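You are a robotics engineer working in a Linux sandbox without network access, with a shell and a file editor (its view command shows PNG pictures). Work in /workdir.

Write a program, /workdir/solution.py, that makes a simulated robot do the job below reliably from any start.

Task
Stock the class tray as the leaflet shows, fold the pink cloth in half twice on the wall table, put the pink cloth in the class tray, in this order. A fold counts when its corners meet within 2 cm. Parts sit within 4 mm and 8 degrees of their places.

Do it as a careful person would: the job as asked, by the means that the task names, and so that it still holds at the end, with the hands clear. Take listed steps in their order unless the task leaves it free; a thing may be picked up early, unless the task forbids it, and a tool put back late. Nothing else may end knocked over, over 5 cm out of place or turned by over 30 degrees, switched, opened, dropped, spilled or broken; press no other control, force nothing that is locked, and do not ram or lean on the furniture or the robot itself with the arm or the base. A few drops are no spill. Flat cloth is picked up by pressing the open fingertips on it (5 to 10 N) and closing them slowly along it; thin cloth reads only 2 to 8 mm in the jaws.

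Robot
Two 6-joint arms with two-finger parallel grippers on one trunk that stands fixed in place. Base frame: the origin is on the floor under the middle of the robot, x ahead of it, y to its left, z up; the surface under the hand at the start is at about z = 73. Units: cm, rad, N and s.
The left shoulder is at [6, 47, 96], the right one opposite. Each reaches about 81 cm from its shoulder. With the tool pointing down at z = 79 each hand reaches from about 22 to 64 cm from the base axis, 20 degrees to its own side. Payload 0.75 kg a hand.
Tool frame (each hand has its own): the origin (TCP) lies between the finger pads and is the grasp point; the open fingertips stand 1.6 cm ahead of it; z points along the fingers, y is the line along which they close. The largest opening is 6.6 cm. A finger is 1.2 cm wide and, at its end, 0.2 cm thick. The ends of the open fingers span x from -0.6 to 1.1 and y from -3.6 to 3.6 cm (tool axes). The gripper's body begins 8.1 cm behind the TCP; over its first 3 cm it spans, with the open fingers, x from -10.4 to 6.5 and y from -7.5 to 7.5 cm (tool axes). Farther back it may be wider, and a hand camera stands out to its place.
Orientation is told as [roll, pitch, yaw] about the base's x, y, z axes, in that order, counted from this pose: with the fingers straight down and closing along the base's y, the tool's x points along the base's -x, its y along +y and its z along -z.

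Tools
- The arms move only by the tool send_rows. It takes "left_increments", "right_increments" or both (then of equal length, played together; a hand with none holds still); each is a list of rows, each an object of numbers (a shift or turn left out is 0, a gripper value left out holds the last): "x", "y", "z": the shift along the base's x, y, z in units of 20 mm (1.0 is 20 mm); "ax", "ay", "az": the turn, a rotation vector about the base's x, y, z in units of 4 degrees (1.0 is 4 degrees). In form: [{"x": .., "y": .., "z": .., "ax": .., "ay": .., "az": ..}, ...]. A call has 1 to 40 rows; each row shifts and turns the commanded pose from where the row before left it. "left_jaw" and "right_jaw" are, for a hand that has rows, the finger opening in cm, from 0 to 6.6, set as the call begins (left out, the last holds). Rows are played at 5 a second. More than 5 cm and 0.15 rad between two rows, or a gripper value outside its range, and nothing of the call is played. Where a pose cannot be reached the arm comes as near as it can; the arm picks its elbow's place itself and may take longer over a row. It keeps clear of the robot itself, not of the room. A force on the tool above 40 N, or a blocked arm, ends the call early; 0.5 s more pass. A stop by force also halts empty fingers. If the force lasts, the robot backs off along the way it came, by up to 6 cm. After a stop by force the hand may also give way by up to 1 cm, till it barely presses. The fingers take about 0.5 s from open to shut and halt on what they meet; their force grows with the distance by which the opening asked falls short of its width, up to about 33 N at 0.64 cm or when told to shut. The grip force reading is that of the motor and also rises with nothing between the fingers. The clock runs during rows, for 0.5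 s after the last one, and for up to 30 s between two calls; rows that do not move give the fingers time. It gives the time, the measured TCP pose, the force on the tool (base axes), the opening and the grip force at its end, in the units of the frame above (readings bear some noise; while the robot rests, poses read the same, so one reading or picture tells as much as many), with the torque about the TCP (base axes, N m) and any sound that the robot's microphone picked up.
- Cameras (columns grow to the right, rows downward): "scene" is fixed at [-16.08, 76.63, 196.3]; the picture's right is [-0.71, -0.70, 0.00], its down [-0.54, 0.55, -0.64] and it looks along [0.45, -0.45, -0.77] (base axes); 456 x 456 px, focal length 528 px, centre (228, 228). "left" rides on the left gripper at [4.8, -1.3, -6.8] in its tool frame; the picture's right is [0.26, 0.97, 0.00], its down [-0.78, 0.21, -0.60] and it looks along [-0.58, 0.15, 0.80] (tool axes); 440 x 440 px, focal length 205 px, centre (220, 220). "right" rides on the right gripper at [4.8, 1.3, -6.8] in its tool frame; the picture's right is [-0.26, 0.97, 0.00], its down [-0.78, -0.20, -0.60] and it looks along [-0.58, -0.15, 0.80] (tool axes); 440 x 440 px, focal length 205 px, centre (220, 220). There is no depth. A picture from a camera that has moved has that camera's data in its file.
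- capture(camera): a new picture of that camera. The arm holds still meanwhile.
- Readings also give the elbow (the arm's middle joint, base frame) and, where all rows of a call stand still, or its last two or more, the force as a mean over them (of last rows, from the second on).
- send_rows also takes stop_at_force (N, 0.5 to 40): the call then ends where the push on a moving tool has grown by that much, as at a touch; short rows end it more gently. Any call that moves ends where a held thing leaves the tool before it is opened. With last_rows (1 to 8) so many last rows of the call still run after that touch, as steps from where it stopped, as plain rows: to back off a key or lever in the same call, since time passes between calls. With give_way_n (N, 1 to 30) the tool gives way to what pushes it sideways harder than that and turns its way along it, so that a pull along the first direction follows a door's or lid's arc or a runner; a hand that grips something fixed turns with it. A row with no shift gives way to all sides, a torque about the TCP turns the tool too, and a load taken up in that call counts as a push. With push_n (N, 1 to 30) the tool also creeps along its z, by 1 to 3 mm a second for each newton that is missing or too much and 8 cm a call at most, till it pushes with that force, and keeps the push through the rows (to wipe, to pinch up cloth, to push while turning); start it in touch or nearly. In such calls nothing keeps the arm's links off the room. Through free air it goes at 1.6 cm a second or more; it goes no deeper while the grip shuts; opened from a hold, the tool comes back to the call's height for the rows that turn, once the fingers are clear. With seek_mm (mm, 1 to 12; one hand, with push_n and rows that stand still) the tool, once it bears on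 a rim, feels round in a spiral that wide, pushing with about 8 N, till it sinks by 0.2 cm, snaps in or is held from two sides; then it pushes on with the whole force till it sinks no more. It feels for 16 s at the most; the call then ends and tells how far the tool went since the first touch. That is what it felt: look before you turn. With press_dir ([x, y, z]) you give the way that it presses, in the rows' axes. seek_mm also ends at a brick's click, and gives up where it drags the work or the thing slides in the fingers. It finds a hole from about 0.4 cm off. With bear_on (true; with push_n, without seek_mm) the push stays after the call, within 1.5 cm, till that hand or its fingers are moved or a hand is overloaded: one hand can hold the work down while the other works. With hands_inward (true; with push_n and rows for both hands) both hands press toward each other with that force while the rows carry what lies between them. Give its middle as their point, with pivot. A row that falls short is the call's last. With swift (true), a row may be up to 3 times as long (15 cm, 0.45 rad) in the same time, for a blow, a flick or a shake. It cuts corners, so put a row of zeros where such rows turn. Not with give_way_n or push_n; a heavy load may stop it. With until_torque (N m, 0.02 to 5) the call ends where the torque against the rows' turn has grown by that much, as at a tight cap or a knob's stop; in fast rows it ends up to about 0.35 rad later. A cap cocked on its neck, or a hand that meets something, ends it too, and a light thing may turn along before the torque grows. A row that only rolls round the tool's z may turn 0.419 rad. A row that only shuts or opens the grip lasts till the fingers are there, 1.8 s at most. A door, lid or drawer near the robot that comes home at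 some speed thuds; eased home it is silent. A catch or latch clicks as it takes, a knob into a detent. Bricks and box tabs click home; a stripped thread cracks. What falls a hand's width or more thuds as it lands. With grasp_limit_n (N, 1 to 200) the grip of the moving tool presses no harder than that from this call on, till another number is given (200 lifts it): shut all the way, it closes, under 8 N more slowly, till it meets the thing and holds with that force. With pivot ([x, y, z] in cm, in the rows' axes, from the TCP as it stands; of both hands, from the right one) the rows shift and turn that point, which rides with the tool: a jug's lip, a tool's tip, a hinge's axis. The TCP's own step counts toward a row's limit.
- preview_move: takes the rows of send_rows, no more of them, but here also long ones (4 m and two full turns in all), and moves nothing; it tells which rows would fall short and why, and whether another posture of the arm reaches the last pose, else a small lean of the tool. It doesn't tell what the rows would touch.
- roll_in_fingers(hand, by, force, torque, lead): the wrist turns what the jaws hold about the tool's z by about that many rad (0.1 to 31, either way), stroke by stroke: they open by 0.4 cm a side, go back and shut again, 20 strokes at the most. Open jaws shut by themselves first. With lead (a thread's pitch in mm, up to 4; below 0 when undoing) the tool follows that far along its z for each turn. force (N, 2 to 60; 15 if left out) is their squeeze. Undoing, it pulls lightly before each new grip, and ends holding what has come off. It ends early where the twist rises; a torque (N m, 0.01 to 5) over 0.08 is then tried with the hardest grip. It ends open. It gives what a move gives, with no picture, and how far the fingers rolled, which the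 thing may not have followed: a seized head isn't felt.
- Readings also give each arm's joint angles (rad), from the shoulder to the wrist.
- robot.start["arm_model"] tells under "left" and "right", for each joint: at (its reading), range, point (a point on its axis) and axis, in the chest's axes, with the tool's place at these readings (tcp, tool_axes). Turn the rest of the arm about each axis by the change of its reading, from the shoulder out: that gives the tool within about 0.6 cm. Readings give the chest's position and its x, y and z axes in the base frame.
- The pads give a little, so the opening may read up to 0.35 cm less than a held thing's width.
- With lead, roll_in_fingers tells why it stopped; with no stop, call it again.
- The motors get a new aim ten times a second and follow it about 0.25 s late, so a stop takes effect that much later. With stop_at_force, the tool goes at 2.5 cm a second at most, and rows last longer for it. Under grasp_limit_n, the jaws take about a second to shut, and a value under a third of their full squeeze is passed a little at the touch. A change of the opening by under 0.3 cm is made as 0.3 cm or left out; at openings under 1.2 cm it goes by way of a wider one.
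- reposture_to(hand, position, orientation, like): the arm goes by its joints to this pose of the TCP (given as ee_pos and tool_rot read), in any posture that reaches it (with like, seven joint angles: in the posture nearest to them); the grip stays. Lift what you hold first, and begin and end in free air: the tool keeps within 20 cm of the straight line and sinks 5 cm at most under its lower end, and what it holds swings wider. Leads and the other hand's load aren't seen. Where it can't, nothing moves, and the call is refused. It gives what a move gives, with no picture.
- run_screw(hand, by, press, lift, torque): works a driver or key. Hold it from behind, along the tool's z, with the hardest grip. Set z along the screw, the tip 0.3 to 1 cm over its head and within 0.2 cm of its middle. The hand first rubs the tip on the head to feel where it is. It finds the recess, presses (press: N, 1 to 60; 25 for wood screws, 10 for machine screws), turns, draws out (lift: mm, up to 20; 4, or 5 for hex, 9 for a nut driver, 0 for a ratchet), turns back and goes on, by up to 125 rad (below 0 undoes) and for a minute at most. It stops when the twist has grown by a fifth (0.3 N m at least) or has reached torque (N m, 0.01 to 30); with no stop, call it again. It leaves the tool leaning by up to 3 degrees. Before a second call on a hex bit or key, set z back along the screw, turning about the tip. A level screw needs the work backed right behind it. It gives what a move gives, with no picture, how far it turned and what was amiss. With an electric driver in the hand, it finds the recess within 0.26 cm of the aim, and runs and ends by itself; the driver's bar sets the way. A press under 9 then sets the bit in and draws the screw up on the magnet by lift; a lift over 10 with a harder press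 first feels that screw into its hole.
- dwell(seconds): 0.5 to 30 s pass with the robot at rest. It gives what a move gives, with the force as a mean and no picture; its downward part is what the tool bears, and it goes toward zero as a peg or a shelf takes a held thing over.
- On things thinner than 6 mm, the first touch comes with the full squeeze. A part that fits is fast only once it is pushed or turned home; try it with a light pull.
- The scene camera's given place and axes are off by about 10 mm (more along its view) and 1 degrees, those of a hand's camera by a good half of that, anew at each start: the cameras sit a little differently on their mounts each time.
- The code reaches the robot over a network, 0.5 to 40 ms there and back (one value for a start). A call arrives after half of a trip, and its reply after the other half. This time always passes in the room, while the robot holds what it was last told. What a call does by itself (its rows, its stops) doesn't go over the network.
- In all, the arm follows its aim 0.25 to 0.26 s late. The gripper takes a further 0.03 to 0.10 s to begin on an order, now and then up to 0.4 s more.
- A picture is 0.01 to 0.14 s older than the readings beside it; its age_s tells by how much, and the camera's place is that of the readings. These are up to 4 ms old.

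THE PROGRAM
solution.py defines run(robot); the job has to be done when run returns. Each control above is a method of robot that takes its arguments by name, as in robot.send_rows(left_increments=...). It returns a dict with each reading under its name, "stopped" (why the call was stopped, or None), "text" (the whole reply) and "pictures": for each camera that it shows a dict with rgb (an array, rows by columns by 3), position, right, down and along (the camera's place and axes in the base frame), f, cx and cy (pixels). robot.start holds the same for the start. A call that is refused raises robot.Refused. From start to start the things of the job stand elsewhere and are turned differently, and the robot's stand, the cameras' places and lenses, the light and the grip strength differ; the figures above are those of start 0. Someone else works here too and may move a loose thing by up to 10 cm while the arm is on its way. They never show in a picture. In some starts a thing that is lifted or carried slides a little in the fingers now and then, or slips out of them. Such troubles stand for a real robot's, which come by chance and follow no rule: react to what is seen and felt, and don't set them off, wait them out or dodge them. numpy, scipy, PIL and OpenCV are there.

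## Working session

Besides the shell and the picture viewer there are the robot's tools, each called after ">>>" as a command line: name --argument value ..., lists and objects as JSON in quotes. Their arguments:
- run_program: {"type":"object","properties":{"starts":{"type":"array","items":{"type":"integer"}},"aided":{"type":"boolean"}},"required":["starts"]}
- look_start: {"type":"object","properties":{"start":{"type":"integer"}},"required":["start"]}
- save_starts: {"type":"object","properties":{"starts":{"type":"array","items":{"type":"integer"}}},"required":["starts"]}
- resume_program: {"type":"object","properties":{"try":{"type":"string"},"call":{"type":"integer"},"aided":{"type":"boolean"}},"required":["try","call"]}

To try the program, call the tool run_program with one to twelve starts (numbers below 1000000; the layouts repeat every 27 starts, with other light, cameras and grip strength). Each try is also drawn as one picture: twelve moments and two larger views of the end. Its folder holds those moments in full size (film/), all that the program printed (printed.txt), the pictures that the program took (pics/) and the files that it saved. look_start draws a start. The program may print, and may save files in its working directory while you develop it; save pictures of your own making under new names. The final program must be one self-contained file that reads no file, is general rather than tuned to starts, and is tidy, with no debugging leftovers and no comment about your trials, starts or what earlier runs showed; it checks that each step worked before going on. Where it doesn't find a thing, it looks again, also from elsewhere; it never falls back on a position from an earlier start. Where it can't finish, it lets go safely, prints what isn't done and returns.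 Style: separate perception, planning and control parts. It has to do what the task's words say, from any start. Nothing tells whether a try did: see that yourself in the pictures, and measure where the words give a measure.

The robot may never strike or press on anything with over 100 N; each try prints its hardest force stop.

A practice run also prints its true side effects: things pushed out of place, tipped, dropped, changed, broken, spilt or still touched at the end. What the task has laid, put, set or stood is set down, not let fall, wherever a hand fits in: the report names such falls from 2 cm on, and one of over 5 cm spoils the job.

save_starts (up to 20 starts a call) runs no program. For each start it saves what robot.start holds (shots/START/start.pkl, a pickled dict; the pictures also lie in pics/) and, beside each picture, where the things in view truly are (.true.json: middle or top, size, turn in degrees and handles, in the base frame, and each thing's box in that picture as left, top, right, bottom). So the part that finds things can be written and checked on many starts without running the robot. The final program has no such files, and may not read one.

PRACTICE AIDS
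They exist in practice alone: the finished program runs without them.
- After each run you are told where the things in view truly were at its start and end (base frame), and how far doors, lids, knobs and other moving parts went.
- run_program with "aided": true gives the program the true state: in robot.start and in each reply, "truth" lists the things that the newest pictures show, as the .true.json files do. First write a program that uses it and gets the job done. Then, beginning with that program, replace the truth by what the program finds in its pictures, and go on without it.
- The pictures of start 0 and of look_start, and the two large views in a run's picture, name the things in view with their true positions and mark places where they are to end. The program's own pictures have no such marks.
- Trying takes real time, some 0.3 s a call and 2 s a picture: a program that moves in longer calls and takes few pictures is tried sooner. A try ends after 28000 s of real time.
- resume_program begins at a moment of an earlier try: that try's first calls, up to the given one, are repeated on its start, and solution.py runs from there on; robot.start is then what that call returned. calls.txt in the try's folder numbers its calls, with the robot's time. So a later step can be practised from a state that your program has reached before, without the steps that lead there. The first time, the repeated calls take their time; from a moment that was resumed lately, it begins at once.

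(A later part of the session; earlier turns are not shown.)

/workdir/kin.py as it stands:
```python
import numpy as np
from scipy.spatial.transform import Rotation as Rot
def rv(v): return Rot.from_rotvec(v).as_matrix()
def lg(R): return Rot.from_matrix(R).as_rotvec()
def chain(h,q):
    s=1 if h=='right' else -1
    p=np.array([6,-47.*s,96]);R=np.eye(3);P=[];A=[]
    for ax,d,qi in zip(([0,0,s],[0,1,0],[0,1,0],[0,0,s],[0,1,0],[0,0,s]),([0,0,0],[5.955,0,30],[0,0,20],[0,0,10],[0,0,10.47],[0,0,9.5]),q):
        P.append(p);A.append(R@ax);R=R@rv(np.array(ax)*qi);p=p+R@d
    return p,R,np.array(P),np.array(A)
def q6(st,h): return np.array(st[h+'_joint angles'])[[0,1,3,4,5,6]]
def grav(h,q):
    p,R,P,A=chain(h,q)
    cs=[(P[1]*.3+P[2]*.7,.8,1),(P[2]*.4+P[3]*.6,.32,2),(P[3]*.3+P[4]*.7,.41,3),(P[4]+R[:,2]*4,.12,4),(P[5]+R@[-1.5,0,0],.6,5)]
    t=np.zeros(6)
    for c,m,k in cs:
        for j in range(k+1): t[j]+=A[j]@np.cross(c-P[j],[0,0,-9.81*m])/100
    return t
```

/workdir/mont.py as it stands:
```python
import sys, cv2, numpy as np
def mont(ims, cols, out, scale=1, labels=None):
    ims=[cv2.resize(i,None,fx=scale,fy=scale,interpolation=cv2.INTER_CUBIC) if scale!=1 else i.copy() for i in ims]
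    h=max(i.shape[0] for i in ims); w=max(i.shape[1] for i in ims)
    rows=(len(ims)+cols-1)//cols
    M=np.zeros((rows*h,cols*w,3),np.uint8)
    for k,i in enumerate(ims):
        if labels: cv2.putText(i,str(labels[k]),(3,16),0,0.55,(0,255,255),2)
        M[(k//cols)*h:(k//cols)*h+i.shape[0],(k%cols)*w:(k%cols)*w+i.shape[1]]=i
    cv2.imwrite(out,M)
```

```bash
cd /workdir && cat > src/a_head.py <<'E'
"""Stock the class tray as the leaflet shows, fold the pink cloth twice and lay it in the tray.

Units are cm and rad in the robot's base frame. The file has five parts: geometry, perception,
planning, control and the job itself.
"""
from collections import namedtuple
from dataclasses import dataclass, field, replace
from math import acos, atan2, ceil, cos, degrees, hypot, pi, radians, sin

import cv2
import numpy as np
from numpy.linalg import norm
from scipy.ndimage import map_coordinates
from scipy.optimize import least_squares, linear_sum_assignment
from scipy.spatial.transform import Rotation

TABLE_Z = 73.0
UP = np.array([0.0, 0.0, 1.0])


class Trouble(Exception):
    """A step did not work."""


# ======================================================================================
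# Geometry
# ======================================================================================

def rot(vector):
    return cv2.Rodrigues(np.asarray(vector, float))[0]


def rot_vector(matrix):
    return Rotation.from_matrix(matrix).as_rotvec()


def rot_y(angle):
    return np.array([[cos(angle), 0, sin(angle)], [0, 1, 0], [-sin(angle), 0, cos(angle)]])


def rot_z(angle):
    return np.array([[cos(angle), -sin(angle), 0], [sin(angle), cos(angle), 0], [0, 0, 1]])


def unit(vectors):
    return vectors / np.maximum(norm(vectors, axis=-1, keepdims=True), 1e-9)


def wrap(angle):
    return (angle + pi) % (2 * pi) - pi


def heading(angle):
    return np.array([cos(angle), sin(angle), 0.0])


def bearing(vector):
    return atan2(vector[1], vector[0])


def angle_between(a, b):
    return acos(np.clip(unit(a) @ unit(b), -1, 1))


class Pose:
    """A place p with axes R (columns). `a @ b` chains poses, `a(points)` maps points."""

    def __init__(self, p, R=np.eye(3)):
        self.p, self.R = np.array(p, float), np.array(R, float)

    def __matmul__(self, other):
        return Pose(self(other.p), self.R @ other.R)

    def __call__(self, points):
        return np.asarray(points, float) @ self.R.T + self.p

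    def local(self, points):
        return (np.asarray(points, float) - self.p) @ self.R

    def inverse(self):
        return Pose(-self.p @ self.R, self.R.T)

    def shifted(self, shift):
        return Pose(self.p + shift, self.R)

    def turned(self, vector, about=None):
        about = self.p if about is None else about
        turn = rot(vector)
        return Pose(about + turn @ (self.p - about), turn @ self.R)

    def toward(self, other, share):
        turn = rot(rot_vector(other.R @ self.R.T) * share)
        return Pose(self.p + (other.p - self.p) * share, turn @ self.R)

    def gap(self, other):
        return norm(other.p - self.p), norm(rot_vector(other.R @ self.R.T))


def tool_axes(azimuth, lean=0.0, roll=0.0):
    """Fingers down, leaning outward by `lean` toward `azimuth` and rolled about themselves."""
    return rot_z(azimuth) @ rot_y(pi - lean) @ rot_z(-roll)


class Kinematics:
    """One arm: waist, shoulder, elbow and a three-joint wrist."""

    UPPER_ARM, FOREARM, HAND = (5.955, 30.0), 30.0, 19.97
    LOW = np.array([-3.0, -1.78, 0.06, -3.0, -1.8, -3.0])
    HIGH = np.array([3.0, 1.2, 3.07, 3.0, 2.16, 3.0])

    def __init__(self, side):
        self.sign = 1 if side == "right" else -1
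        self.shoulder = np.array([6.0, -47.0 * self.sign, 96.0])

    def joints(self, q):
        """The elbow, the wrist and the tool's pose."""
        upper = rot_z(self.sign * q[0]) @ rot_y(q[1])
        lower = upper @ rot_y(q[2])
        hand = lower @ rot_z(self.sign * q[3]) @ rot_y(q[4]) @ rot_z(self.sign * q[5])
        elbow = self.shoulder + upper @ [self.UPPER_ARM[0], 0, self.UPPER_ARM[1]]
        wrist = elbow + lower[:, 2] * self.FOREARM
        return elbow, wrist, Pose(wrist + hand[:, 2] * self.HAND, hand)

    def forward(self, q):
        return self.joints(q)[2]

    def wrist_range(self, pose):
        return norm(pose.p - self.HAND * pose.R[:, 2] - self.shoulder)

    def inverse(self, pose, near=None):
        """The elbow-up joint angles of a pose; beyond reach, those of the stretched arm."""
        w = pose.p - self.HAND * pose.R[:, 2] - self.shoulder
        upper, bend = hypot(*self.UPPER_ARM), atan2(*self.UPPER_ARM)
        span = np.clip(norm(w), 5.0, upper + self.FOREARM - 1e-3)
        inner = acos((upper ** 2 + span ** 2 - self.FOREARM ** 2) / (2 * upper * span))
        q1 = atan2(hypot(w[0], w[1]), w[2]) - inner - bend
        q2 = acos((span ** 2 - upper ** 2 - self.FOREARM ** 2) / (2 * upper * self.FOREARM)) + bend
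        m = (rot_z(bearing(w)) @ rot_y(q1 + q2)).T @ pose.R
        q3, q4, q5 = atan2(m[1, 2], m[0, 2]), acos(np.clip(m[2, 2], -1, 1)), atan2(m[2, 1], -m[2, 0])
        signs = np.array([self.sign, 1, 1, self.sign, 1, self.sign])
        both = signs * wrap(np.array([[bearing(w), q1, q2, q3, q4, q5],
                                      [bearing(w), q1, q2, q3 + pi, -q4, q5 + pi]]))
        if near is None:
            return both[0]
        return both[np.argmin(norm(both - near, axis=1))]

    def reaches(self, pose, spare=1.0):
        q = self.inverse(pose)
        within = (q > self.LOW).all() and (q < self.HIGH).all()
        return within and self.wrist_range(pose) < hypot(*self.UPPER_ARM) + self.FOREARM - spare

    def weight_torques(self, q):
        """Rough torques (N m) of the arm's own weight about the shoulder and the elbow."""
        elbow, wrist, tool = self.joints(q)
        out = heading(self.sign * q[0])
        masses = ((0.7 * elbow + 0.3 * self.shoulder, 0.8), (0.35 * elbow + 0.65 * wrist, 0.73),
                  (0.55 * wrist + 0.45 * tool.p, 0.72))
        return np.array([sum(0.0981 * m * (p - joint) @ out for p, m in masses[first:])
                         for first, joint in enumerate((self.shoulder, elbow))])


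E
cat > src/m_arm.py <<'E'
# ======================================================================================
# Control
# ======================================================================================

TOOL_DOWN = np.diag([-1.0, 1.0, -1.0])
ROW_SHIFT, ROW_TURN = 2.0, radians(4.0)


class Lag:
    """How far each soft joint trails its command, learnt while the arm works."""

    FRICTION = np.radians([0.15, 0.6, 0.3, 0.25, 0.3, 0.3])
    PER_TORQUE = np.radians([0.0, 0.085, 0.04, 0.0, 0.0, 0.0])

    def __init__(self, kinematics):
        self.kinematics = kinematics
        prior = np.stack([np.zeros(6), np.zeros(6), self.FRICTION, self.PER_TORQUE], 1)
        self.normal = np.tile(np.diag([0.1, 10.0, 0.5, 30.0]), (6, 1, 1))
        self.moment = np.einsum("jab,jb->ja", self.normal, prior)
        self.weights = prior

    def features(self, q, way):
        load = np.r_[0, self.kinematics.weight_torques(q), 0, 0, 0]
        return np.stack([np.ones(6), load, way, way * abs(load)], 1)

    def expected(self, q, way):
        return (self.features(q, way) * self.weights).sum(1)

    def learn(self, q, way, lag, moved):
        x = self.features(q, way) * moved[:, None]
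        self.normal += x[:, :, None] * x[:, None, :]
        self.moment += x * lag[:, None]
        self.weights = np.linalg.solve(self.normal, self.moment[..., None])[..., 0]


class Arm:
    """Moves one hand to true poses, allowing for joint friction and joint offsets."""

    def __init__(self, robot, side):
        self.robot, self.side = robot, side
        self.kinematics = Kinematics(side)
        self.lag = Lag(self.kinematics)
        self.offsets = np.zeros(6)
        self.way = np.zeros(6)
        self.q = np.array(robot.start[side + "_joint angles"])[[0, 1, 3, 4, 5, 6]]
        self.take(robot.start)
        self.aim = self.q.copy()
        self.aim_known = False

    def take(self, reply):
        turn = Rotation.from_euler("xyz", reply[self.side + "_tool_rot"]).as_matrix()
        self.read = Pose(reply[self.side + "_ee_pos"], turn @ TOOL_DOWN)
        self.q = self.kinematics.inverse(self.read, self.q)
        self.width = reply[self.side + "_width"]
        self.force = np.array(reply[self.side + "_contact_force"])
        self.reply = reply

    @property
    def pose(self):
        return self.kinematics.forward(self.q + self.offsets)

    def angles(self, pose, near=None):
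        """The joint readings at which the tool truly has this pose."""
        return self.kinematics.inverse(pose, (self.q if near is None else near) + self.offsets) - self.offsets

    def jump(self, pose):
        """Go to a pose through free air by the joints; the command is exactly known afterwards."""
        q = self.kinematics.inverse(pose) - self.offsets
        self.way = np.sign(q - self.q)
        aim = q + self.lag.expected(q, self.way)
        goal = self.kinematics.forward(aim)
        orientation = Rotation.from_matrix(goal.R @ TOOL_DOWN).as_euler("xyz")
        self.take(self.robot.reposture_to(hand=self.side, position=goal.p.tolist(), orientation=orientation.tolist(),
                                          like=np.insert(aim, 2, 0.0).tolist()))
        self.aim, self.aim_known = aim, True

    def trace(self, poses, step):
        """Joint angles along straight lines through the poses, easing out at the end."""
        here, q, angles = self.pose, self.q, []
        for pose in poses:
            shift, turn = here.gap(pose)
            count = max(1, ceil(shift / step), ceil(turn / (0.035 * step)))
            for share in np.arange(1, count + 1) / count:
                q = self.angles(here.toward(pose, share), q)
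                angles.append(q)
            here = pose
        before = angles[-2] if len(angles) > 1 else self.q
        if abs(q - before).max() > 0.02:
            angles.insert(-1, 0.25 * before + 0.75 * q)
        return angles

    def aims(self, angles):
        """Commands that lead each joint by its friction in the way that it turns."""
        aims, last = [], self.q.copy()
        for q in angles:
            turning = abs(q - last) > radians(0.1)
            self.way = np.where(turning, np.sign(q - last), self.way)
            last = np.where(turning, q, last)
            aims.append(q + self.lag.expected(q, self.way))
        return aims

    def rows(self, aims):
        rows, here = [], self.kinematics.forward(self.aim)
        for aim in aims:
            pose = self.kinematics.forward(aim)
            shift, turn = here.gap(pose)
            count = max(1, ceil(shift / 4.8), ceil(turn / 0.145))
            values = np.r_[(pose.p - here.p) / ROW_SHIFT, rot_vector(pose.R @ here.R.T) / ROW_TURN] / count
            rows += [dict(zip(("x", "y", "z", "ax", "ay", "az"), values.tolist()))] * count
            here = pose
        self.aim = aims[-1]
        return rows

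    def send(self, rows, jaw=None, **options):
        for first in range(0, len(rows), 40):
            call = {self.side + "_increments": rows[first:first + 40], **options}
            if jaw is not None:
                call[self.side + "_jaw"] = float(jaw)
            self.take(self.robot.send_rows(**call))
            if self.reply["stopped"]:
                self.aim_known = False
                return False
        return True

    def move(self, *poses, step=3.0, jaw=None):
        start = self.q
        done = self.send(self.rows(self.aims(self.trace(poses, step))), jaw)
        if done and self.aim_known:
            moved = (self.q - start) * self.way > radians(1.0)
            self.lag.learn(self.q, self.way, self.aim - self.q, moved)
        return done

    def jaws(self, width, rows=2, **options):
        self.send([{}] * rows, width, **options)
        return self.width


E
cat > build.py <<'E'
import sys,glob
parts=sorted(glob.glob('/workdir/src/[a-w]_*.py'))
txt=''.join(open(p).read() for p in parts)
open('/workdir/lib.py','w').write(txt)
for e in sys.argv[1:]: txt+=open(e).read()
open('/workdir/solution.py','w').write(txt.rstrip()+'\n')
E
mkdir -p exp && cat > exp/collect.py <<'E'
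import pickle
LOG=[];MOV=[]
def cap(robot,arm,tag):
    r=robot.capture(camera=arm.side if arm else 'scene'); (c,p),=r['pictures'].items()
    LOG.append(dict(p,cam=c,tag=tag,truth=r.get('truth'),state={k:v for k,v in arm.reply.items() if k not in('pictures','truth','text')} if arm else None))
def mv(arm,pose,**k):
    q0=arm.q; arm.move(pose,**k); MOV.append(dict(side=arm.side,q0=q0,q=arm.q,aim=arm.aim,way=arm.way,des=arm.angles(pose),err=arm.pose.p-pose.p,stop=arm.reply['stopped'],t=arm.reply['t']))
    if arm.reply['stopped']: print(arm.side,pose.p,arm.reply['stopped'][:150])
def look(arm,x,y,z,daz,lean,roll):
    az=bearing(np.array([x,y,0])-arm.kinematics.shoulder)
    return Pose([x,y,z],tool_axes(az+radians(daz),radians(lean),radians(roll)))
def run(robot):
    L,R=Arm(robot,'left'),Arm(robot,'right')
    for a in(L,R):
        a.jump(Pose([32,-45*a.kinematics.sign,100],tool_axes(0))); MOV.append(dict(side=a.side,q=a.q,aim=a.aim,way=a.way,jump=1,t=a.reply['t']))
    cap(robot,None,'scene')
    for a in(L,R):
        s=a.kinematics.sign
        for x,y,z,daz,lean,roll in [(32,-14,100,0,0,-20),(36,-4,102,0,10,-55),(44,4,100,0,25,-20),(48,2,96,-35,25,35),(40,-8,90,30,10,-70),(38,-12,90,0,-10,20),(28,-20,88,0,25,0)]:
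            mv(a,look(a,x,y*s+4,z,daz*s,lean,roll*s)); cap(robot,a,'cloth')
        mv(a,Pose([32,-45*s,100],tool_axes(0)))
    for x,y,z,daz,lean,roll in [(34,50,94,0,0,0),(46,52,94,0,0,0),(58,54,95,0,12,0),(58,38,95,0,15,10),(46,34,94,0,0,15),(34,30,94,0,0,25),(36,42,101,0,15,0)]:
        mv(L,look(L,x,y,z,daz,lean,roll)); cap(robot,L,'parts')
    for x,y,z,daz,lean,roll in [(36,-32,100,0,0,-20),(50,-30,100,0,0,-20),(56,-30,90,0,20,-10)]:
        mv(R,look(R,x,y,z,daz,lean,roll)); cap(robot,R,'tray')
    pickle.dump(dict(caps=LOG,moves=MOV,start={k:v for k,v in robot.start.items()}),open('log.pkl','wb'))
E
python build.py exp/collect.py && cat > t0.py <<'E'
from solution import *
import kin
np.set_printoptions(precision=2,suppress=True,linewidth=170)
for h in('left','right'):
    K=Kinematics(h);q=np.array([.3,.4,1.2,.5,1.,-.7]);p,R,_,_=kin.chain(h,q);P=K.forward(q);print(abs(P.p-p).max(),abs(P.R-R).max(),K.inverse(P),K.weight_torques(q),kin.grav(h,q))
    class A: kinematics=K
    s=K.sign
    for x,y,z,daz,lean,roll in [(32,-14,100,0,0,-20),(36,-4,102,0,10,-55),(44,4,100,0,25,-20),(48,2,96,-35,25,35),(40,-8,90,30,10,-70),(38,-12,90,0,-10,20),(28,-20,88,0,25,0)]:
        P=look(A,x,y*s+4,z,daz*s,lean,roll*s);print(K.reaches(P),K.wrist_range(P),K.inverse(P))
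K=Kinematics('left');A.kinematics=K
for x,y,z,daz,lean,roll in [(34,50,94,0,0,0),(46,52,94,0,0,0),(58,54,95,0,12,0),(58,38,95,0,15,10),(46,34,94,0,0,15),(34,30,94,0,0,25),(36,42,101,0,15,0)]:
    P=look(A,x,y,z,daz,lean,roll);print(K.reaches(P),K.wrist_range(P),K.inverse(P))
import base;print(base.tool(20,15,10)-tool_axes(radians(20),radians(15),radians(10)))
E
python t0.py
```

```text
1.4210854715202004e-14 3.3306690738754696e-16 [ 0.3  0.4  1.2  0.5  1.  -0.7] [7.23 3.84] [ 0.    7.37  3.98 -0.3   0.35  0.01]
True 45.733586126609396 [ 0.84  0.12  1.63 -0.    1.4   0.35]
True 52.4456657202155 [ 0.92  0.34  1.24 -0.    1.38  0.96]
True 56.50134875963433 [ 0.89  0.61  0.93 -0.    1.16  0.35]
True 57.764140258155244 [ 0.91  0.75  0.81 -0.29  1.25  0.13]
True 47.81966044862818 [0.76 0.43 1.52 0.11 1.05 0.61]
True 49.92796428360068 [ 0.77  0.5   1.4  -0.    1.41 -0.35]
True 25.475212727333123 [ 0.81 -0.15  2.47 -0.    0.38 -0.  ]
1.4210854715202004e-14 3.3306690738754696e-16 [ 0.3  0.4  1.2  0.5  1.  -0.7] [7.23 3.84] [ 0.    7.37  3.98 -0.3   0.35  0.01]
True 51.18164612436767 [0.96 0.33 1.33 0.   1.49 0.35]
True 58.250213193042754 [1.   0.64 0.75 0.   1.57 0.96]
False 62.4515551273422 [0.97 1.01 0.21 0.   1.49 0.35]
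False 63.535657219785776 [ 0.98  1.08  0.21 -0.27  1.51  0.05]
True 53.61480666539043 [0.87 0.64 1.16 0.1  1.19 0.63]
True 55.62089571516629 [ 0.88  0.72  1.01  0.    1.58 -0.35]
True 31.250267024415464 [0.95 0.03 2.25 0.   0.42 0.  ]
True 33.405402257718734 [-0.11 -0.17  2.17 -0.    1.14 -0.  ]
True 44.135256881545395 [-0.12  0.21  1.71 -0.    1.23 -0.  ]
True 51.74969719815572 [-0.13  0.47  1.29 -0.    1.17 -0.  ]
True 50.997000085532086 [ 0.17  0.44  1.34 -0.    1.1   0.17]
True 45.73752179556737 [ 0.31  0.26  1.63 -0.    1.25  0.26]
True 37.36202483806251 [ 0.55 -0.02  2.01 -0.    1.15  0.44]
True 35.032864998617995 [ 0.17 -0.33  2.1  -0.    1.11 -0.  ]
[[ 0.  0. -0.]
 [ 0.  0. -0.]
 [ 0.  0.  0.]]
```

```bash
cd /workdir && sed -i 's/y\*s+4/y*s/; s/(44,4,100,0,25,-20),(48,2,96,-35,25,35)/(42,2,100,0,25,-20),(45,0,96,-35,25,35)/' exp/collect.py && python build.py exp/collect.py
```

```text
(no output)
```

>>> run_program --starts '[0,1,2,4]' --aided true

```text
start 0: the program ran to its end; ended at 58 s after 53 calls; force stops 0; side effects: none; picture: runs/006_start0/film.png
truly, at the start (base frame, cm): class tray middle [53.4, -29.7, 76.4], turned -93.0 degrees; ribbon spool middle [43.7, 37.9, 74.5], turned 152.0 degrees; ribbon spool middle [48.1, 51.1, 74.2], turned -62.0 degrees; ribbon spool middle [45.3, 25.8, 73.9], turned 90.0 degrees; ribbon spool middle [36.4, 48.5, 74.4], turned -161.0 degrees; ribbon spool middle [73.2, 49.2, 73.9], turned -35.0 degrees; stamen tube middle [35.3, 34.2, 76.4], turned -33.0 degrees; stamen tube middle [38.0, 26.5, 73.9], turned 175.0 degrees; stamen tube middle [51.9, 33.8, 77.0], turned -110.0 degrees; stamen tube middle [72.5, 34.0, 76.4], turned -66.0 degrees; tint pot middle [57.7, 36.3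, 75.7], turned -70.0 degrees; tint pot middle [59.5, 43.9, 75.7], turned 123.0 degrees; pink cloth middle [49.1, 2.8, 73.1], its own corners [[35.4, 19.5, 73.1], [35.0, -13.7, 73.1], [62.6, -13.5, 73.1], [63.2, 18.7, 73.1]], 98% lying open; wall table top [56.0, 5.0, 73.0], turned -90.0 degrees; class tray top [47.6, -29.4, 73.5], turned -93.0 degrees
truly, at the end (base frame, cm): class tray middle [53.4, -29.7, 76.4], turned -93.0 degrees; ribbon spool middle [43.7, 37.9, 74.5], turned 152.0 degrees; ribbon spool middle [48.1, 51.1, 74.2], turned -62.0 degrees; ribbon spool middle [45.3, 25.8, 73.9], turned 90.0 degrees; ribbon spool middle [36.4, 48.5, 74.4], turned -161.0 degrees; ribbon spool middle [73.2, 49.2, 73.9], turned -35.0 degrees; stamen tube middle [35.3, 34.2, 76.4], turned -33.0 degrees; stamen tube middle [38.0, 26.5, 73.9], turned 175.0 degrees; stamen tube middle [51.9, 33.8, 77.0], turned -110.0 degrees; stamen tube middle [72.5, 34.0, 76.4], turned -66.0 degrees; tint pot middle [57.7, 36.3, 75.7], turned -70.0 degrees; tint pot middle [59.5, 43.9, 75.7], turned 123.0 degrees; pink cloth middle [49.1, 2.8, 73.1], its own corners [[35.4, 19.5, 73.1], [35.0, -13.7, 73.1], [62.6, -13.5, 73.1], [63.2, 18.7, 73.1]], 98% lying open; wall table top [56.0, 5.0, 73.0], turned -90.0 degrees; class tray top [47.6, -29.4, 73.5], turned -93.0 degrees; parts board middle [52.2, 39.5, 74.1], turned -90.0 degrees

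start 1: the program ran to its end; ended at 59 s after 53 calls; force stops 0; side effects: none; picture: runs/006_start1/film.png
truly, at the start (base frame, cm): class tray middle [58.3, -30.8, 76.4], turned -88.0 degrees; ribbon spool middle [35.8, 43.5, 74.3], turned 88.0 degrees; ribbon spool middle [53.8, 51.9, 73.9], turned 106.0 degrees; ribbon spool middle [40.4, 51.0, 74.2], turned -170.0 degrees; ribbon spool middle [48.6, 32.9, 74.5], turned -166.0 degrees; ribbon spool middle [40.9, 26.0, 73.9], turned -171.0 degrees; stamen tube middle [75.9, 39.3, 76.4], turned 57.0 degrees; stamen tube middle [56.9, 26.5, 73.9], turned 169.0 degrees; stamen tube middle [60.5, 52.0, 76.4], turned 2.0 degrees; stamen tube middle [47.2, 26.2, 76.4], turned -57.0 degrees; tint pot middle [74.5, 48.4, 75.1], turned 117.0 degrees; tint pot middle [53.3, 39.5, 75.7], turned 139.0 degrees; pink cloth middle [51.6, 3.7, 73.1], its own corners [[36.9, 19.6, 73.1], [38.5, -13.7, 73.1], [66.3, -11.8, 73.4], [64.8, 20.3, 73.1]], 100% lying open; wall table top [56.0, 5.0, 73.0], turned -90.0 degrees; class tray top [52.6, -31.0, 73.5], turned -88.0 degrees; parts board middle [52.2, 39.5, 74.1], turned -90.0 degrees
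truly, at the end (base frame, cm): class tray middle [58.3, -30.8, 76.4], turned -88.0 degrees; ribbon spool middle [35.8, 43.5, 74.3], turned 88.0 degrees; ribbon spool middle [53.8, 51.9, 73.9], turned 106.0 degrees; ribbon spool middle [40.4, 51.0, 74.2], turned -170.0 degrees; ribbon spool middle [48.6, 32.9, 74.5], turned -166.0 degrees; ribbon spool middle [40.9, 26.0, 73.9], turned -171.0 degrees; stamen tube middle [75.9, 39.3, 76.4], turned 57.0 degrees; stamen tube middle [56.9, 26.5, 73.9], turned 169.0 degrees; stamen tube middle [60.5, 52.0, 76.4], turned 2.0 degrees; stamen tube middle [47.2, 26.2, 76.4], turned -57.0 degrees; tint pot middle [74.5, 48.4, 75.1], turned 117.0 degrees; tint pot middle [53.3, 39.5, 75.7], turned 139.0 degrees; pink cloth middle [51.6, 3.7, 73.1], its own corners [[36.9, 19.6, 73.1], [38.5, -13.7, 73.1], [66.3, -11.8, 73.4], [64.8, 20.3, 73.1]], 100% lying open; wall table top [56.0, 5.0, 73.0], turned -90.0 degrees; class tray top [52.6, -31.0, 73.5], turned -88.0 degrees; parts board middle [52.2, 39.5, 74.1], turned -90.0 degrees

start 2: the program ran to its end; ended at 59 s after 53 calls; force stops 0; side effects: none; picture: runs/006_start2/film.png
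truly, at the start (base frame, cm): class tray middle [57.0, -24.6, 76.4], turned -87.0 degrees; ribbon spool middle [52.1, 56.9, 73.9], turned 166.0 degrees; ribbon spool middle [74.0, 44.2, 73.9], turned -91.0 degrees; ribbon spool middle [38.1, 32.3, 73.9], turned -172.0 degrees; ribbon spool middle [50.8, 49.8, 74.5], turned 129.0 degrees; ribbon spool middle [72.7, 52.5, 73.9], turned -101.0 degrees; stamen tube middle [74.0, 36.9, 76.4], turned 88.0 degrees; stamen tube middle [34.1, 54.3, 76.4], turned -94.0 degrees; stamen tube middle [52.4, 30.9, 76.4], turned -92.0 degrees; stamen tube middle [66.8, 39.8, 77.0], turned 174.0 degrees; tint pot middle [63.2, 31.4, 75.1], turned 22.0 degrees; tint pot middle [40.2, 46.0, 75.7], turned -87.0 degrees; pink cloth middle [48.8, 8.4, 73.1], its own corners [[35.8, 25.7, 73.1], [33.9, -7.5, 73.1], [61.6, -8.4, 73.1], [63.6, 23.6, 73.1]], 100% lying open; wall table top [56.0, 10.0, 73.0], turned -90.0 degrees; class tray top [51.2, -24.9, 73.5], turned -87.0 degrees
truly, at the end (base frame, cm): class tray middle [57.0, -24.6, 76.4], turned -87.0 degrees; ribbon spool middle [52.1, 56.9, 73.9], turned 166.0 degrees; ribbon spool middle [74.0, 44.2, 73.9], turned -91.0 degrees; ribbon spool middle [38.1, 32.3, 73.9], turned -172.0 degrees; ribbon spool middle [50.8, 49.8, 74.5], turned 129.0 degrees; ribbon spool middle [72.7, 52.5, 73.9], turned -101.0 degrees; stamen tube middle [74.0, 36.9, 76.4], turned 88.0 degrees; stamen tube middle [34.1, 54.3, 76.4], turned -94.0 degrees; stamen tube middle [52.4, 30.9, 76.4], turned -92.0 degrees; stamen tube middle [66.8, 39.8, 77.0], turned 174.0 degrees; tint pot middle [63.2, 31.4, 75.1], turned 22.0 degrees; tint pot middle [40.2, 46.0, 75.7], turned -87.0 degrees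; pink cloth middle [48.8, 8.4, 73.1], its own corners [[35.8, 25.7, 73.1], [33.9, -7.5, 73.1], [61.6, -8.4, 73.1], [63.6, 23.6, 73.1]], 100% lying open; wall table top [56.0, 10.0, 73.0], turned -90.0 degrees; class tray top [51.2, -24.9, 73.5], turned -87.0 degrees; parts board middle [52.2, 44.5, 74.1], turned -90.0 degrees

start 4: the program ran to its end; ended at 59 s after 53 calls; force stops 0; side effects: none; picture: runs/006_start4/film.png
truly, at the start (base frame, cm): class tray middle [55.1, -29.8, 76.4], turned -89.0 degrees; ribbon spool middle [72.6, 33.5, 73.9], turned -86.0 degrees; ribbon spool middle [46.5, 51.0, 74.2], turned -174.0 degrees; ribbon spool middle [37.5, 48.3, 74.5], turned 25.0 degrees; ribbon spool middle [55.9, 44.5, 74.5], turned 57.0 degrees; ribbon spool middle [55.8, 30.5, 74.5], turned 140.0 degrees; stamen tube middle [56.1, 36.4, 77.0], turned -92.0 degrees; stamen tube middle [64.4, 52.2, 76.4], turned 81.0 degrees; stamen tube middle [33.4, 34.4, 76.4], turned 56.0 degrees; stamen tube middle [57.7, 52.2, 76.4], turned 152.0 degrees; tint pot middle [73.7, 43.4, 75.1], turned -152.0 degrees; tint pot middle [72.5, 52.7, 75.1], turned -40.0 degrees; pink cloth middle [48.2, 8.0, 73.1], its own corners [[34.5, 24.7, 73.1], [34.1, -8.5, 73.1], [61.8, -8.3, 73.1], [62.3, 23.9, 73.1]], 98% lying open; wall table top [56.0, 5.0, 73.0], turned -90.0 degrees; class tray top [49.4, -29.9, 73.5], turned -89.0 degrees
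truly, at the end (base frame, cm): class tray middle [55.1, -29.8, 76.4], turned -89.0 degrees; ribbon spool middle [72.6, 33.5, 73.9], turned -86.0 degrees; ribbon spool middle [46.5, 51.0, 74.2], turned -174.0 degrees; ribbon spool middle [37.5, 48.3, 74.5], turned 25.0 degrees; ribbon spool middle [55.9, 44.5, 74.5], turned 57.0 degrees; ribbon spool middle [55.8, 30.5, 74.5], turned 140.0 degrees; stamen tube middle [56.1, 36.4, 77.0], turned -92.0 degrees; stamen tube middle [64.4, 52.2, 76.4], turned 81.0 degrees; stamen tube middle [33.4, 34.4, 76.4], turned 56.0 degrees; stamen tube middle [57.7, 52.2, 76.4], turned 152.0 degrees; tint pot middle [73.7, 43.4, 75.1], turned -152.0 degrees; tint pot middle [72.5, 52.7, 75.1], turned -40.0 degrees; pink cloth middle [48.2, 8.0, 73.1], its own corners [[34.5, 24.7, 73.1], [34.1, -8.5, 73.1], [61.8, -8.3, 73.1], [62.3, 23.9, 73.1]], 98% lying open; wall table top [56.0, 5.0, 73.0], turned -90.0 degrees; class tray top [49.4, -29.9, 73.5], turned -89.0 degrees; parts board middle [52.2, 39.5, 74.1], turned -90.0 degrees
```

```bash
cd /workdir && cat > ld2.py <<'E'
import pickle,glob,numpy as np,cv2,sys
from mont import mont
from lib import *
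np.set_printoptions(precision=2,suppress=True,linewidth=170)
def load(run): return pickle.load(open(f'/workdir/runs/{run}/log.pkl','rb'))
def up(p): return np.ascontiguousarray((p['rgb'] if isinstance(p,dict) else p)[::-1,::-1,::-1])
E
cat > t0.py <<'E'
from ld2 import *
D=load('006_start2')
mont([up(p) for p in D['caps'][1:]],6,'v/a.png',0.7)
for m in D['moves']:
    print(m['side'][0],m['t'],np.degrees(m['aim']-m['q']),m['way'].astype(int),m.get('err'),np.degrees(m['q']-m['des']) if 'des' in m else '')
E
python t0.py
```

```text
l 1.8 [ 0.12 -1.38  0.14  0.18 -0.25  0.17] [ 1 -1  1  1 -1  1] None 
r 3.8 [-0.07 -1.43  0.28 -0.12 -0.25  0.04] [-1 -1  1 -1 -1 -1] None 
l 6.7 [ 0.14  0.5  -1.67 -0.06  0.48 -0.3 ] [ 1  1 -1 -1  1 -1] [-0.22  0.37 -1.07] [ 0.01  0.6   1.23 -0.19 -0.18  0.  ]
l 8.6 [ 0.12 -0.42 -0.7  -0.12 -0.18  0.31] [ 1  1 -1 -1  1  1] [ 0.12 -0.12 -0.46] [ 0.02  1.03 -0.9  -0.13  0.64 -0.01]
l 10.8 [-0.08 -0.48 -0.8  -0.05 -0.34 -0.03] [-1  1 -1  1 -1 -1] [ 0.09 -0.13 -0.27] [-0.09  0.49 -0.36  0.3  -0.06 -0.26]
l 12.5 [ 0.22 -0.49  0.14 -0.26 -0.11 -0.31] [ 1  1  1 -1  1 -1] [ 0.04  0.11 -0.26] [-0.09  0.27 -0.09  0.01  0.26  0.24]
l 15.0 [-0.07 -2.49 -0.05  0.42  0.07  0.02] [-1 -1  1  1 -1  1] [ 0.08  0.02 -0.5 ] [-0.01  0.51  0.1  -0.18 -0.42  0.29]
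l 18.0 [ 0.09 -0.51 -0.68 -0.22  0.58 -0.3 ] [ 1  1 -1 -1  1 -1] [ 0.17 -0.26 -0.11] [ 0.07  0.28 -0.35 -0.03 -0.5   0.11]
l 20.3 [ 0.09 -1.82  0.2   0.23 -0.31 -0.27] [ 1 -1  1 -1 -1  1] [ 0.08 -0.07  0.04] [ 0.07  0.12 -0.25 -0.47  0.15  0.45]
l 23.1 [ 0.16  0.18 -0.8  -0.23  0.11  0.45] [-1  1 -1 -1  1  1] [0.04 0.11 0.1 ] [-0.24 -0.06 -0.14 -0.01  0.09 -0.41]
r 26.0 [ 0.14  0.1  -1.14 -0.07  0.29 -0.11] [ 1  1 -1  1  1 -1] [-0.24 -0.12 -1.09] [ 0.01  1.    0.7   0.32  0.01 -0.19]
r 27.9 [ 0.03 -0.12 -1.08 -0.2   0.38  0.2 ] [ 1  1 -1 -1  1  1] [-0.03  0.11 -0.29] [ 0.11  0.33 -0.02 -0.05 -0.1   0.1 ]
r 30.1 [-0.07  0.07 -1.66 -0.06 -0.11 -0.05] [-1  1 -1  1 -1 -1] [-0.04 -0.1  -0.31] [-0.12 -0.03  0.56  0.31 -0.2  -0.31]
r 31.8 [ 0.04  0.09 -1.52 -0.18  0.54 -0.52] [ 1  1 -1 -1  1 -1] [-0.03  0.03 -0.08] [ 0.05 -0.04  0.24 -0.07 -0.24  0.43]
r 34.3 [-0.11 -2.51 -0.24  0.19 -0.02  0.41] [-1 -1  1  1 -1  1] [-0.09 -0.03 -0.57] [ 0.02  0.57  0.11  0.1  -0.1  -0.2 ]
r 37.3 [ 0.06 -0.37 -0.62 -0.07  0.31 -0.37] [ 1  1 -1 -1  1 -1] [ 0.19  0.16 -0.03] [ 0.01  0.41 -0.68 -0.12  0.11  0.08]
r 39.4 [ 0.07 -1.5   0.46 -0.23 -1.07  0.22] [ 1 -1  1 -1 -1  1] [0.11 0.16 0.47] [ 0.   -0.41 -0.68  0.09  1.    0.08]
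r 42.1 [-0.15  0.24 -0.77 -0.21  0.25  0.06] [-1  1 -1 -1  1  1] [0.12 0.06 0.32] [ 0.06 -0.24 -0.41  0.07  0.13  0.21]
l 43.5 [ 0.02  0.35 -0.   -0.11 -0.17  0.2 ] [-1  1  1 -1 -1 -1] [-0.03  0.05  0.1 ] [-0.03 -0.28  0.08 -0.12 -0.03 -0.42]
l 45.2 [ 0.24 -0.02 -0.78 -0.03  0.01  0.65] [-1  1 -1  1  1  1] [0.01 0.03 0.09] [-0.24 -0.03 -0.14  0.43  0.17 -0.52]
l 46.9 [-0.1  -0.36 -0.84 -0.03 -0.33 -0.04] [-1  1 -1 -1 -1  1] [-0.01 -0.07 -0.09] [ 0.15  0.13 -0.06 -0.21  0.13  0.18]
l 48.9 [ 0.05 -0.6  -0.67 -0.08 -0.14 -0.18] [ 1  1 -1  1 -1  1] [ 0.08 -0.25 -0.19] [ 0.09  0.36 -0.23  0.48 -0.08  0.31]
l 50.6 [ 0.22 -2.25  0.38  0.07 -0.16 -0.04] [ 1 -1  1  1  1  1] [ 0.04 -0.05  0.13] [-0.1   0.04 -0.32  0.32  0.32  0.11]
l 52.3 [ 0.56 -2.2   0.93 -0.07 -0.61  0.45] [ 1 -1  1 -1 -1  1] [0.4  0.1  0.19] [-0.42  0.33 -0.79 -0.17  0.4  -0.39]
l 54.1 [-0.31 -1.44 -0.26  0.12 -0.05 -0.13] [-1 -1  1  1 -1 -1] [-0.24 -0.24 -0.19] [ 0.36 -0.24  0.56  0.28 -0.22  0.01]
r 55.8 [-0.15  0.17 -1.06  0.02  0.16 -0.12] [ 1  1 -1 -1  1  1] [-0.08  0.05  0.14] [ 0.23 -0.19 -0.06 -0.15  0.18  0.35]
r 57.5 [-0.63 -0.04 -1.2   0.32  0.43 -0.4 ] [-1  1 -1  1  1  1] [-0.14  0.36 -0.08] [ 0.51  0.04  0.09 -0.11 -0.09  0.56]
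r 59.1 [-0.05 -0.22 -0.08  0.1  -0.49  0.06] [-1  1  1  1 -1 -1] [-0.1  -0.19 -0.32] [-0.19  0.21  0.18  0.11  0.1  -0.37]
```

View /workdir/v/a.png

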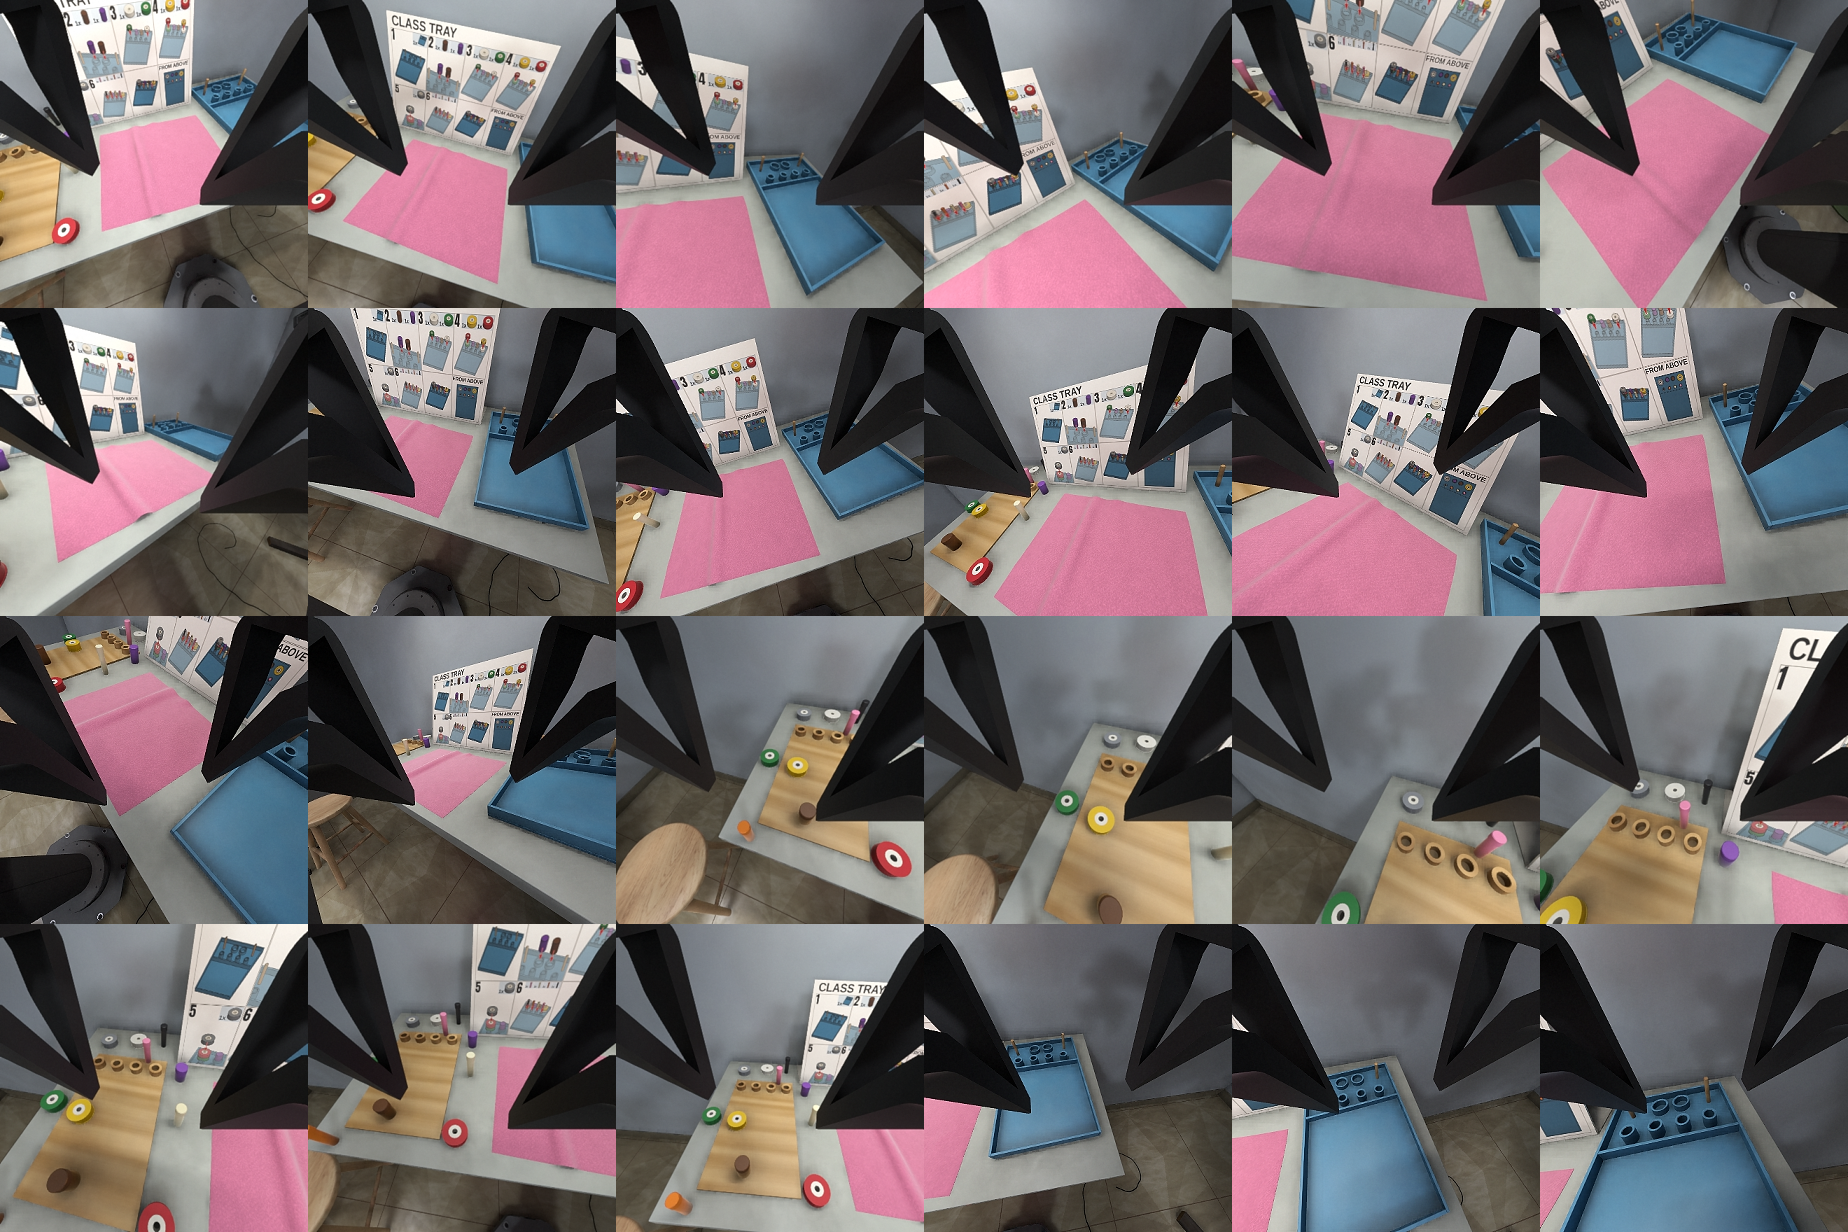

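```bash
cd /workdir && cat > t0.py <<'E'
from ld2 import *
D=load('006_start2');C=D['caps']
mont([up(C[i]) for i in (1,2,15,19,20,21)],3,'v/a.png',1.4)
for r in(0,1,2,4):
    C=load(f'006_start{r}')['caps']
    print([(p['cam'][0],int(cv2.Laplacian(cv2.GaussianBlur(p['rgb'],(0,0),.8),cv2.CV_32F).__abs__().max())) for p in C])
E
python t0.py
```

```text
[('s', 138), ('l', 120), ('l', 100), ('l', 106), ('l', 101), ('l', 94), ('l', 90), ('l', 98), ('r', 102), ('r', 137), ('r', 123), ('r', 122), ('r', 121), ('r', 112), ('r', 123), ('l', 80), ('l', 83), ('l', 68), ('l', 95), ('l', 98), ('l', 94), ('l', 90), ('r', 105), ('r', 105), ('r', 111)]
[('s', 157), ('l', 133), ('l', 133), ('l', 146), ('l', 131), ('l', 130), ('l', 120), ('l', 136), ('r', 105), ('r', 116), ('r', 123), ('r', 126), ('r', 112), ('r', 113), ('r', 128), ('l', 109), ('l', 83), ('l', 85), ('l', 119), ('l', 127), ('l', 135), ('l', 137), ('r', 110), ('r', 108), ('r', 125)]
[('s', 150), ('l', 108), ('l', 106), ('l', 102), ('l', 116), ('l', 105), ('l', 90), ('l', 124), ('r', 144), ('r', 137), ('r', 152), ('r', 161), ('r', 163), ('r', 136), ('r', 138), ('l', 84), ('l', 91), ('l', 70), ('l', 100), ('l', 105), ('l', 103), ('l', 109), ('r', 130), ('r', 138), ('r', 111)]
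[('s', 167), ('l', 129), ('l', 124), ('l', 124), ('l', 132), ('l', 123), ('l', 120), ('l', 120), ('r', 111), ('r', 107), ('r', 113), ('r', 116), ('r', 110), ('r', 112), ('r', 102), ('l', 103), ('l', 94), ('l', 92), ('l', 126), ('l', 114), ('l', 121), ('l', 133), ('r', 124), ('r', 81), ('r', 93)]
```

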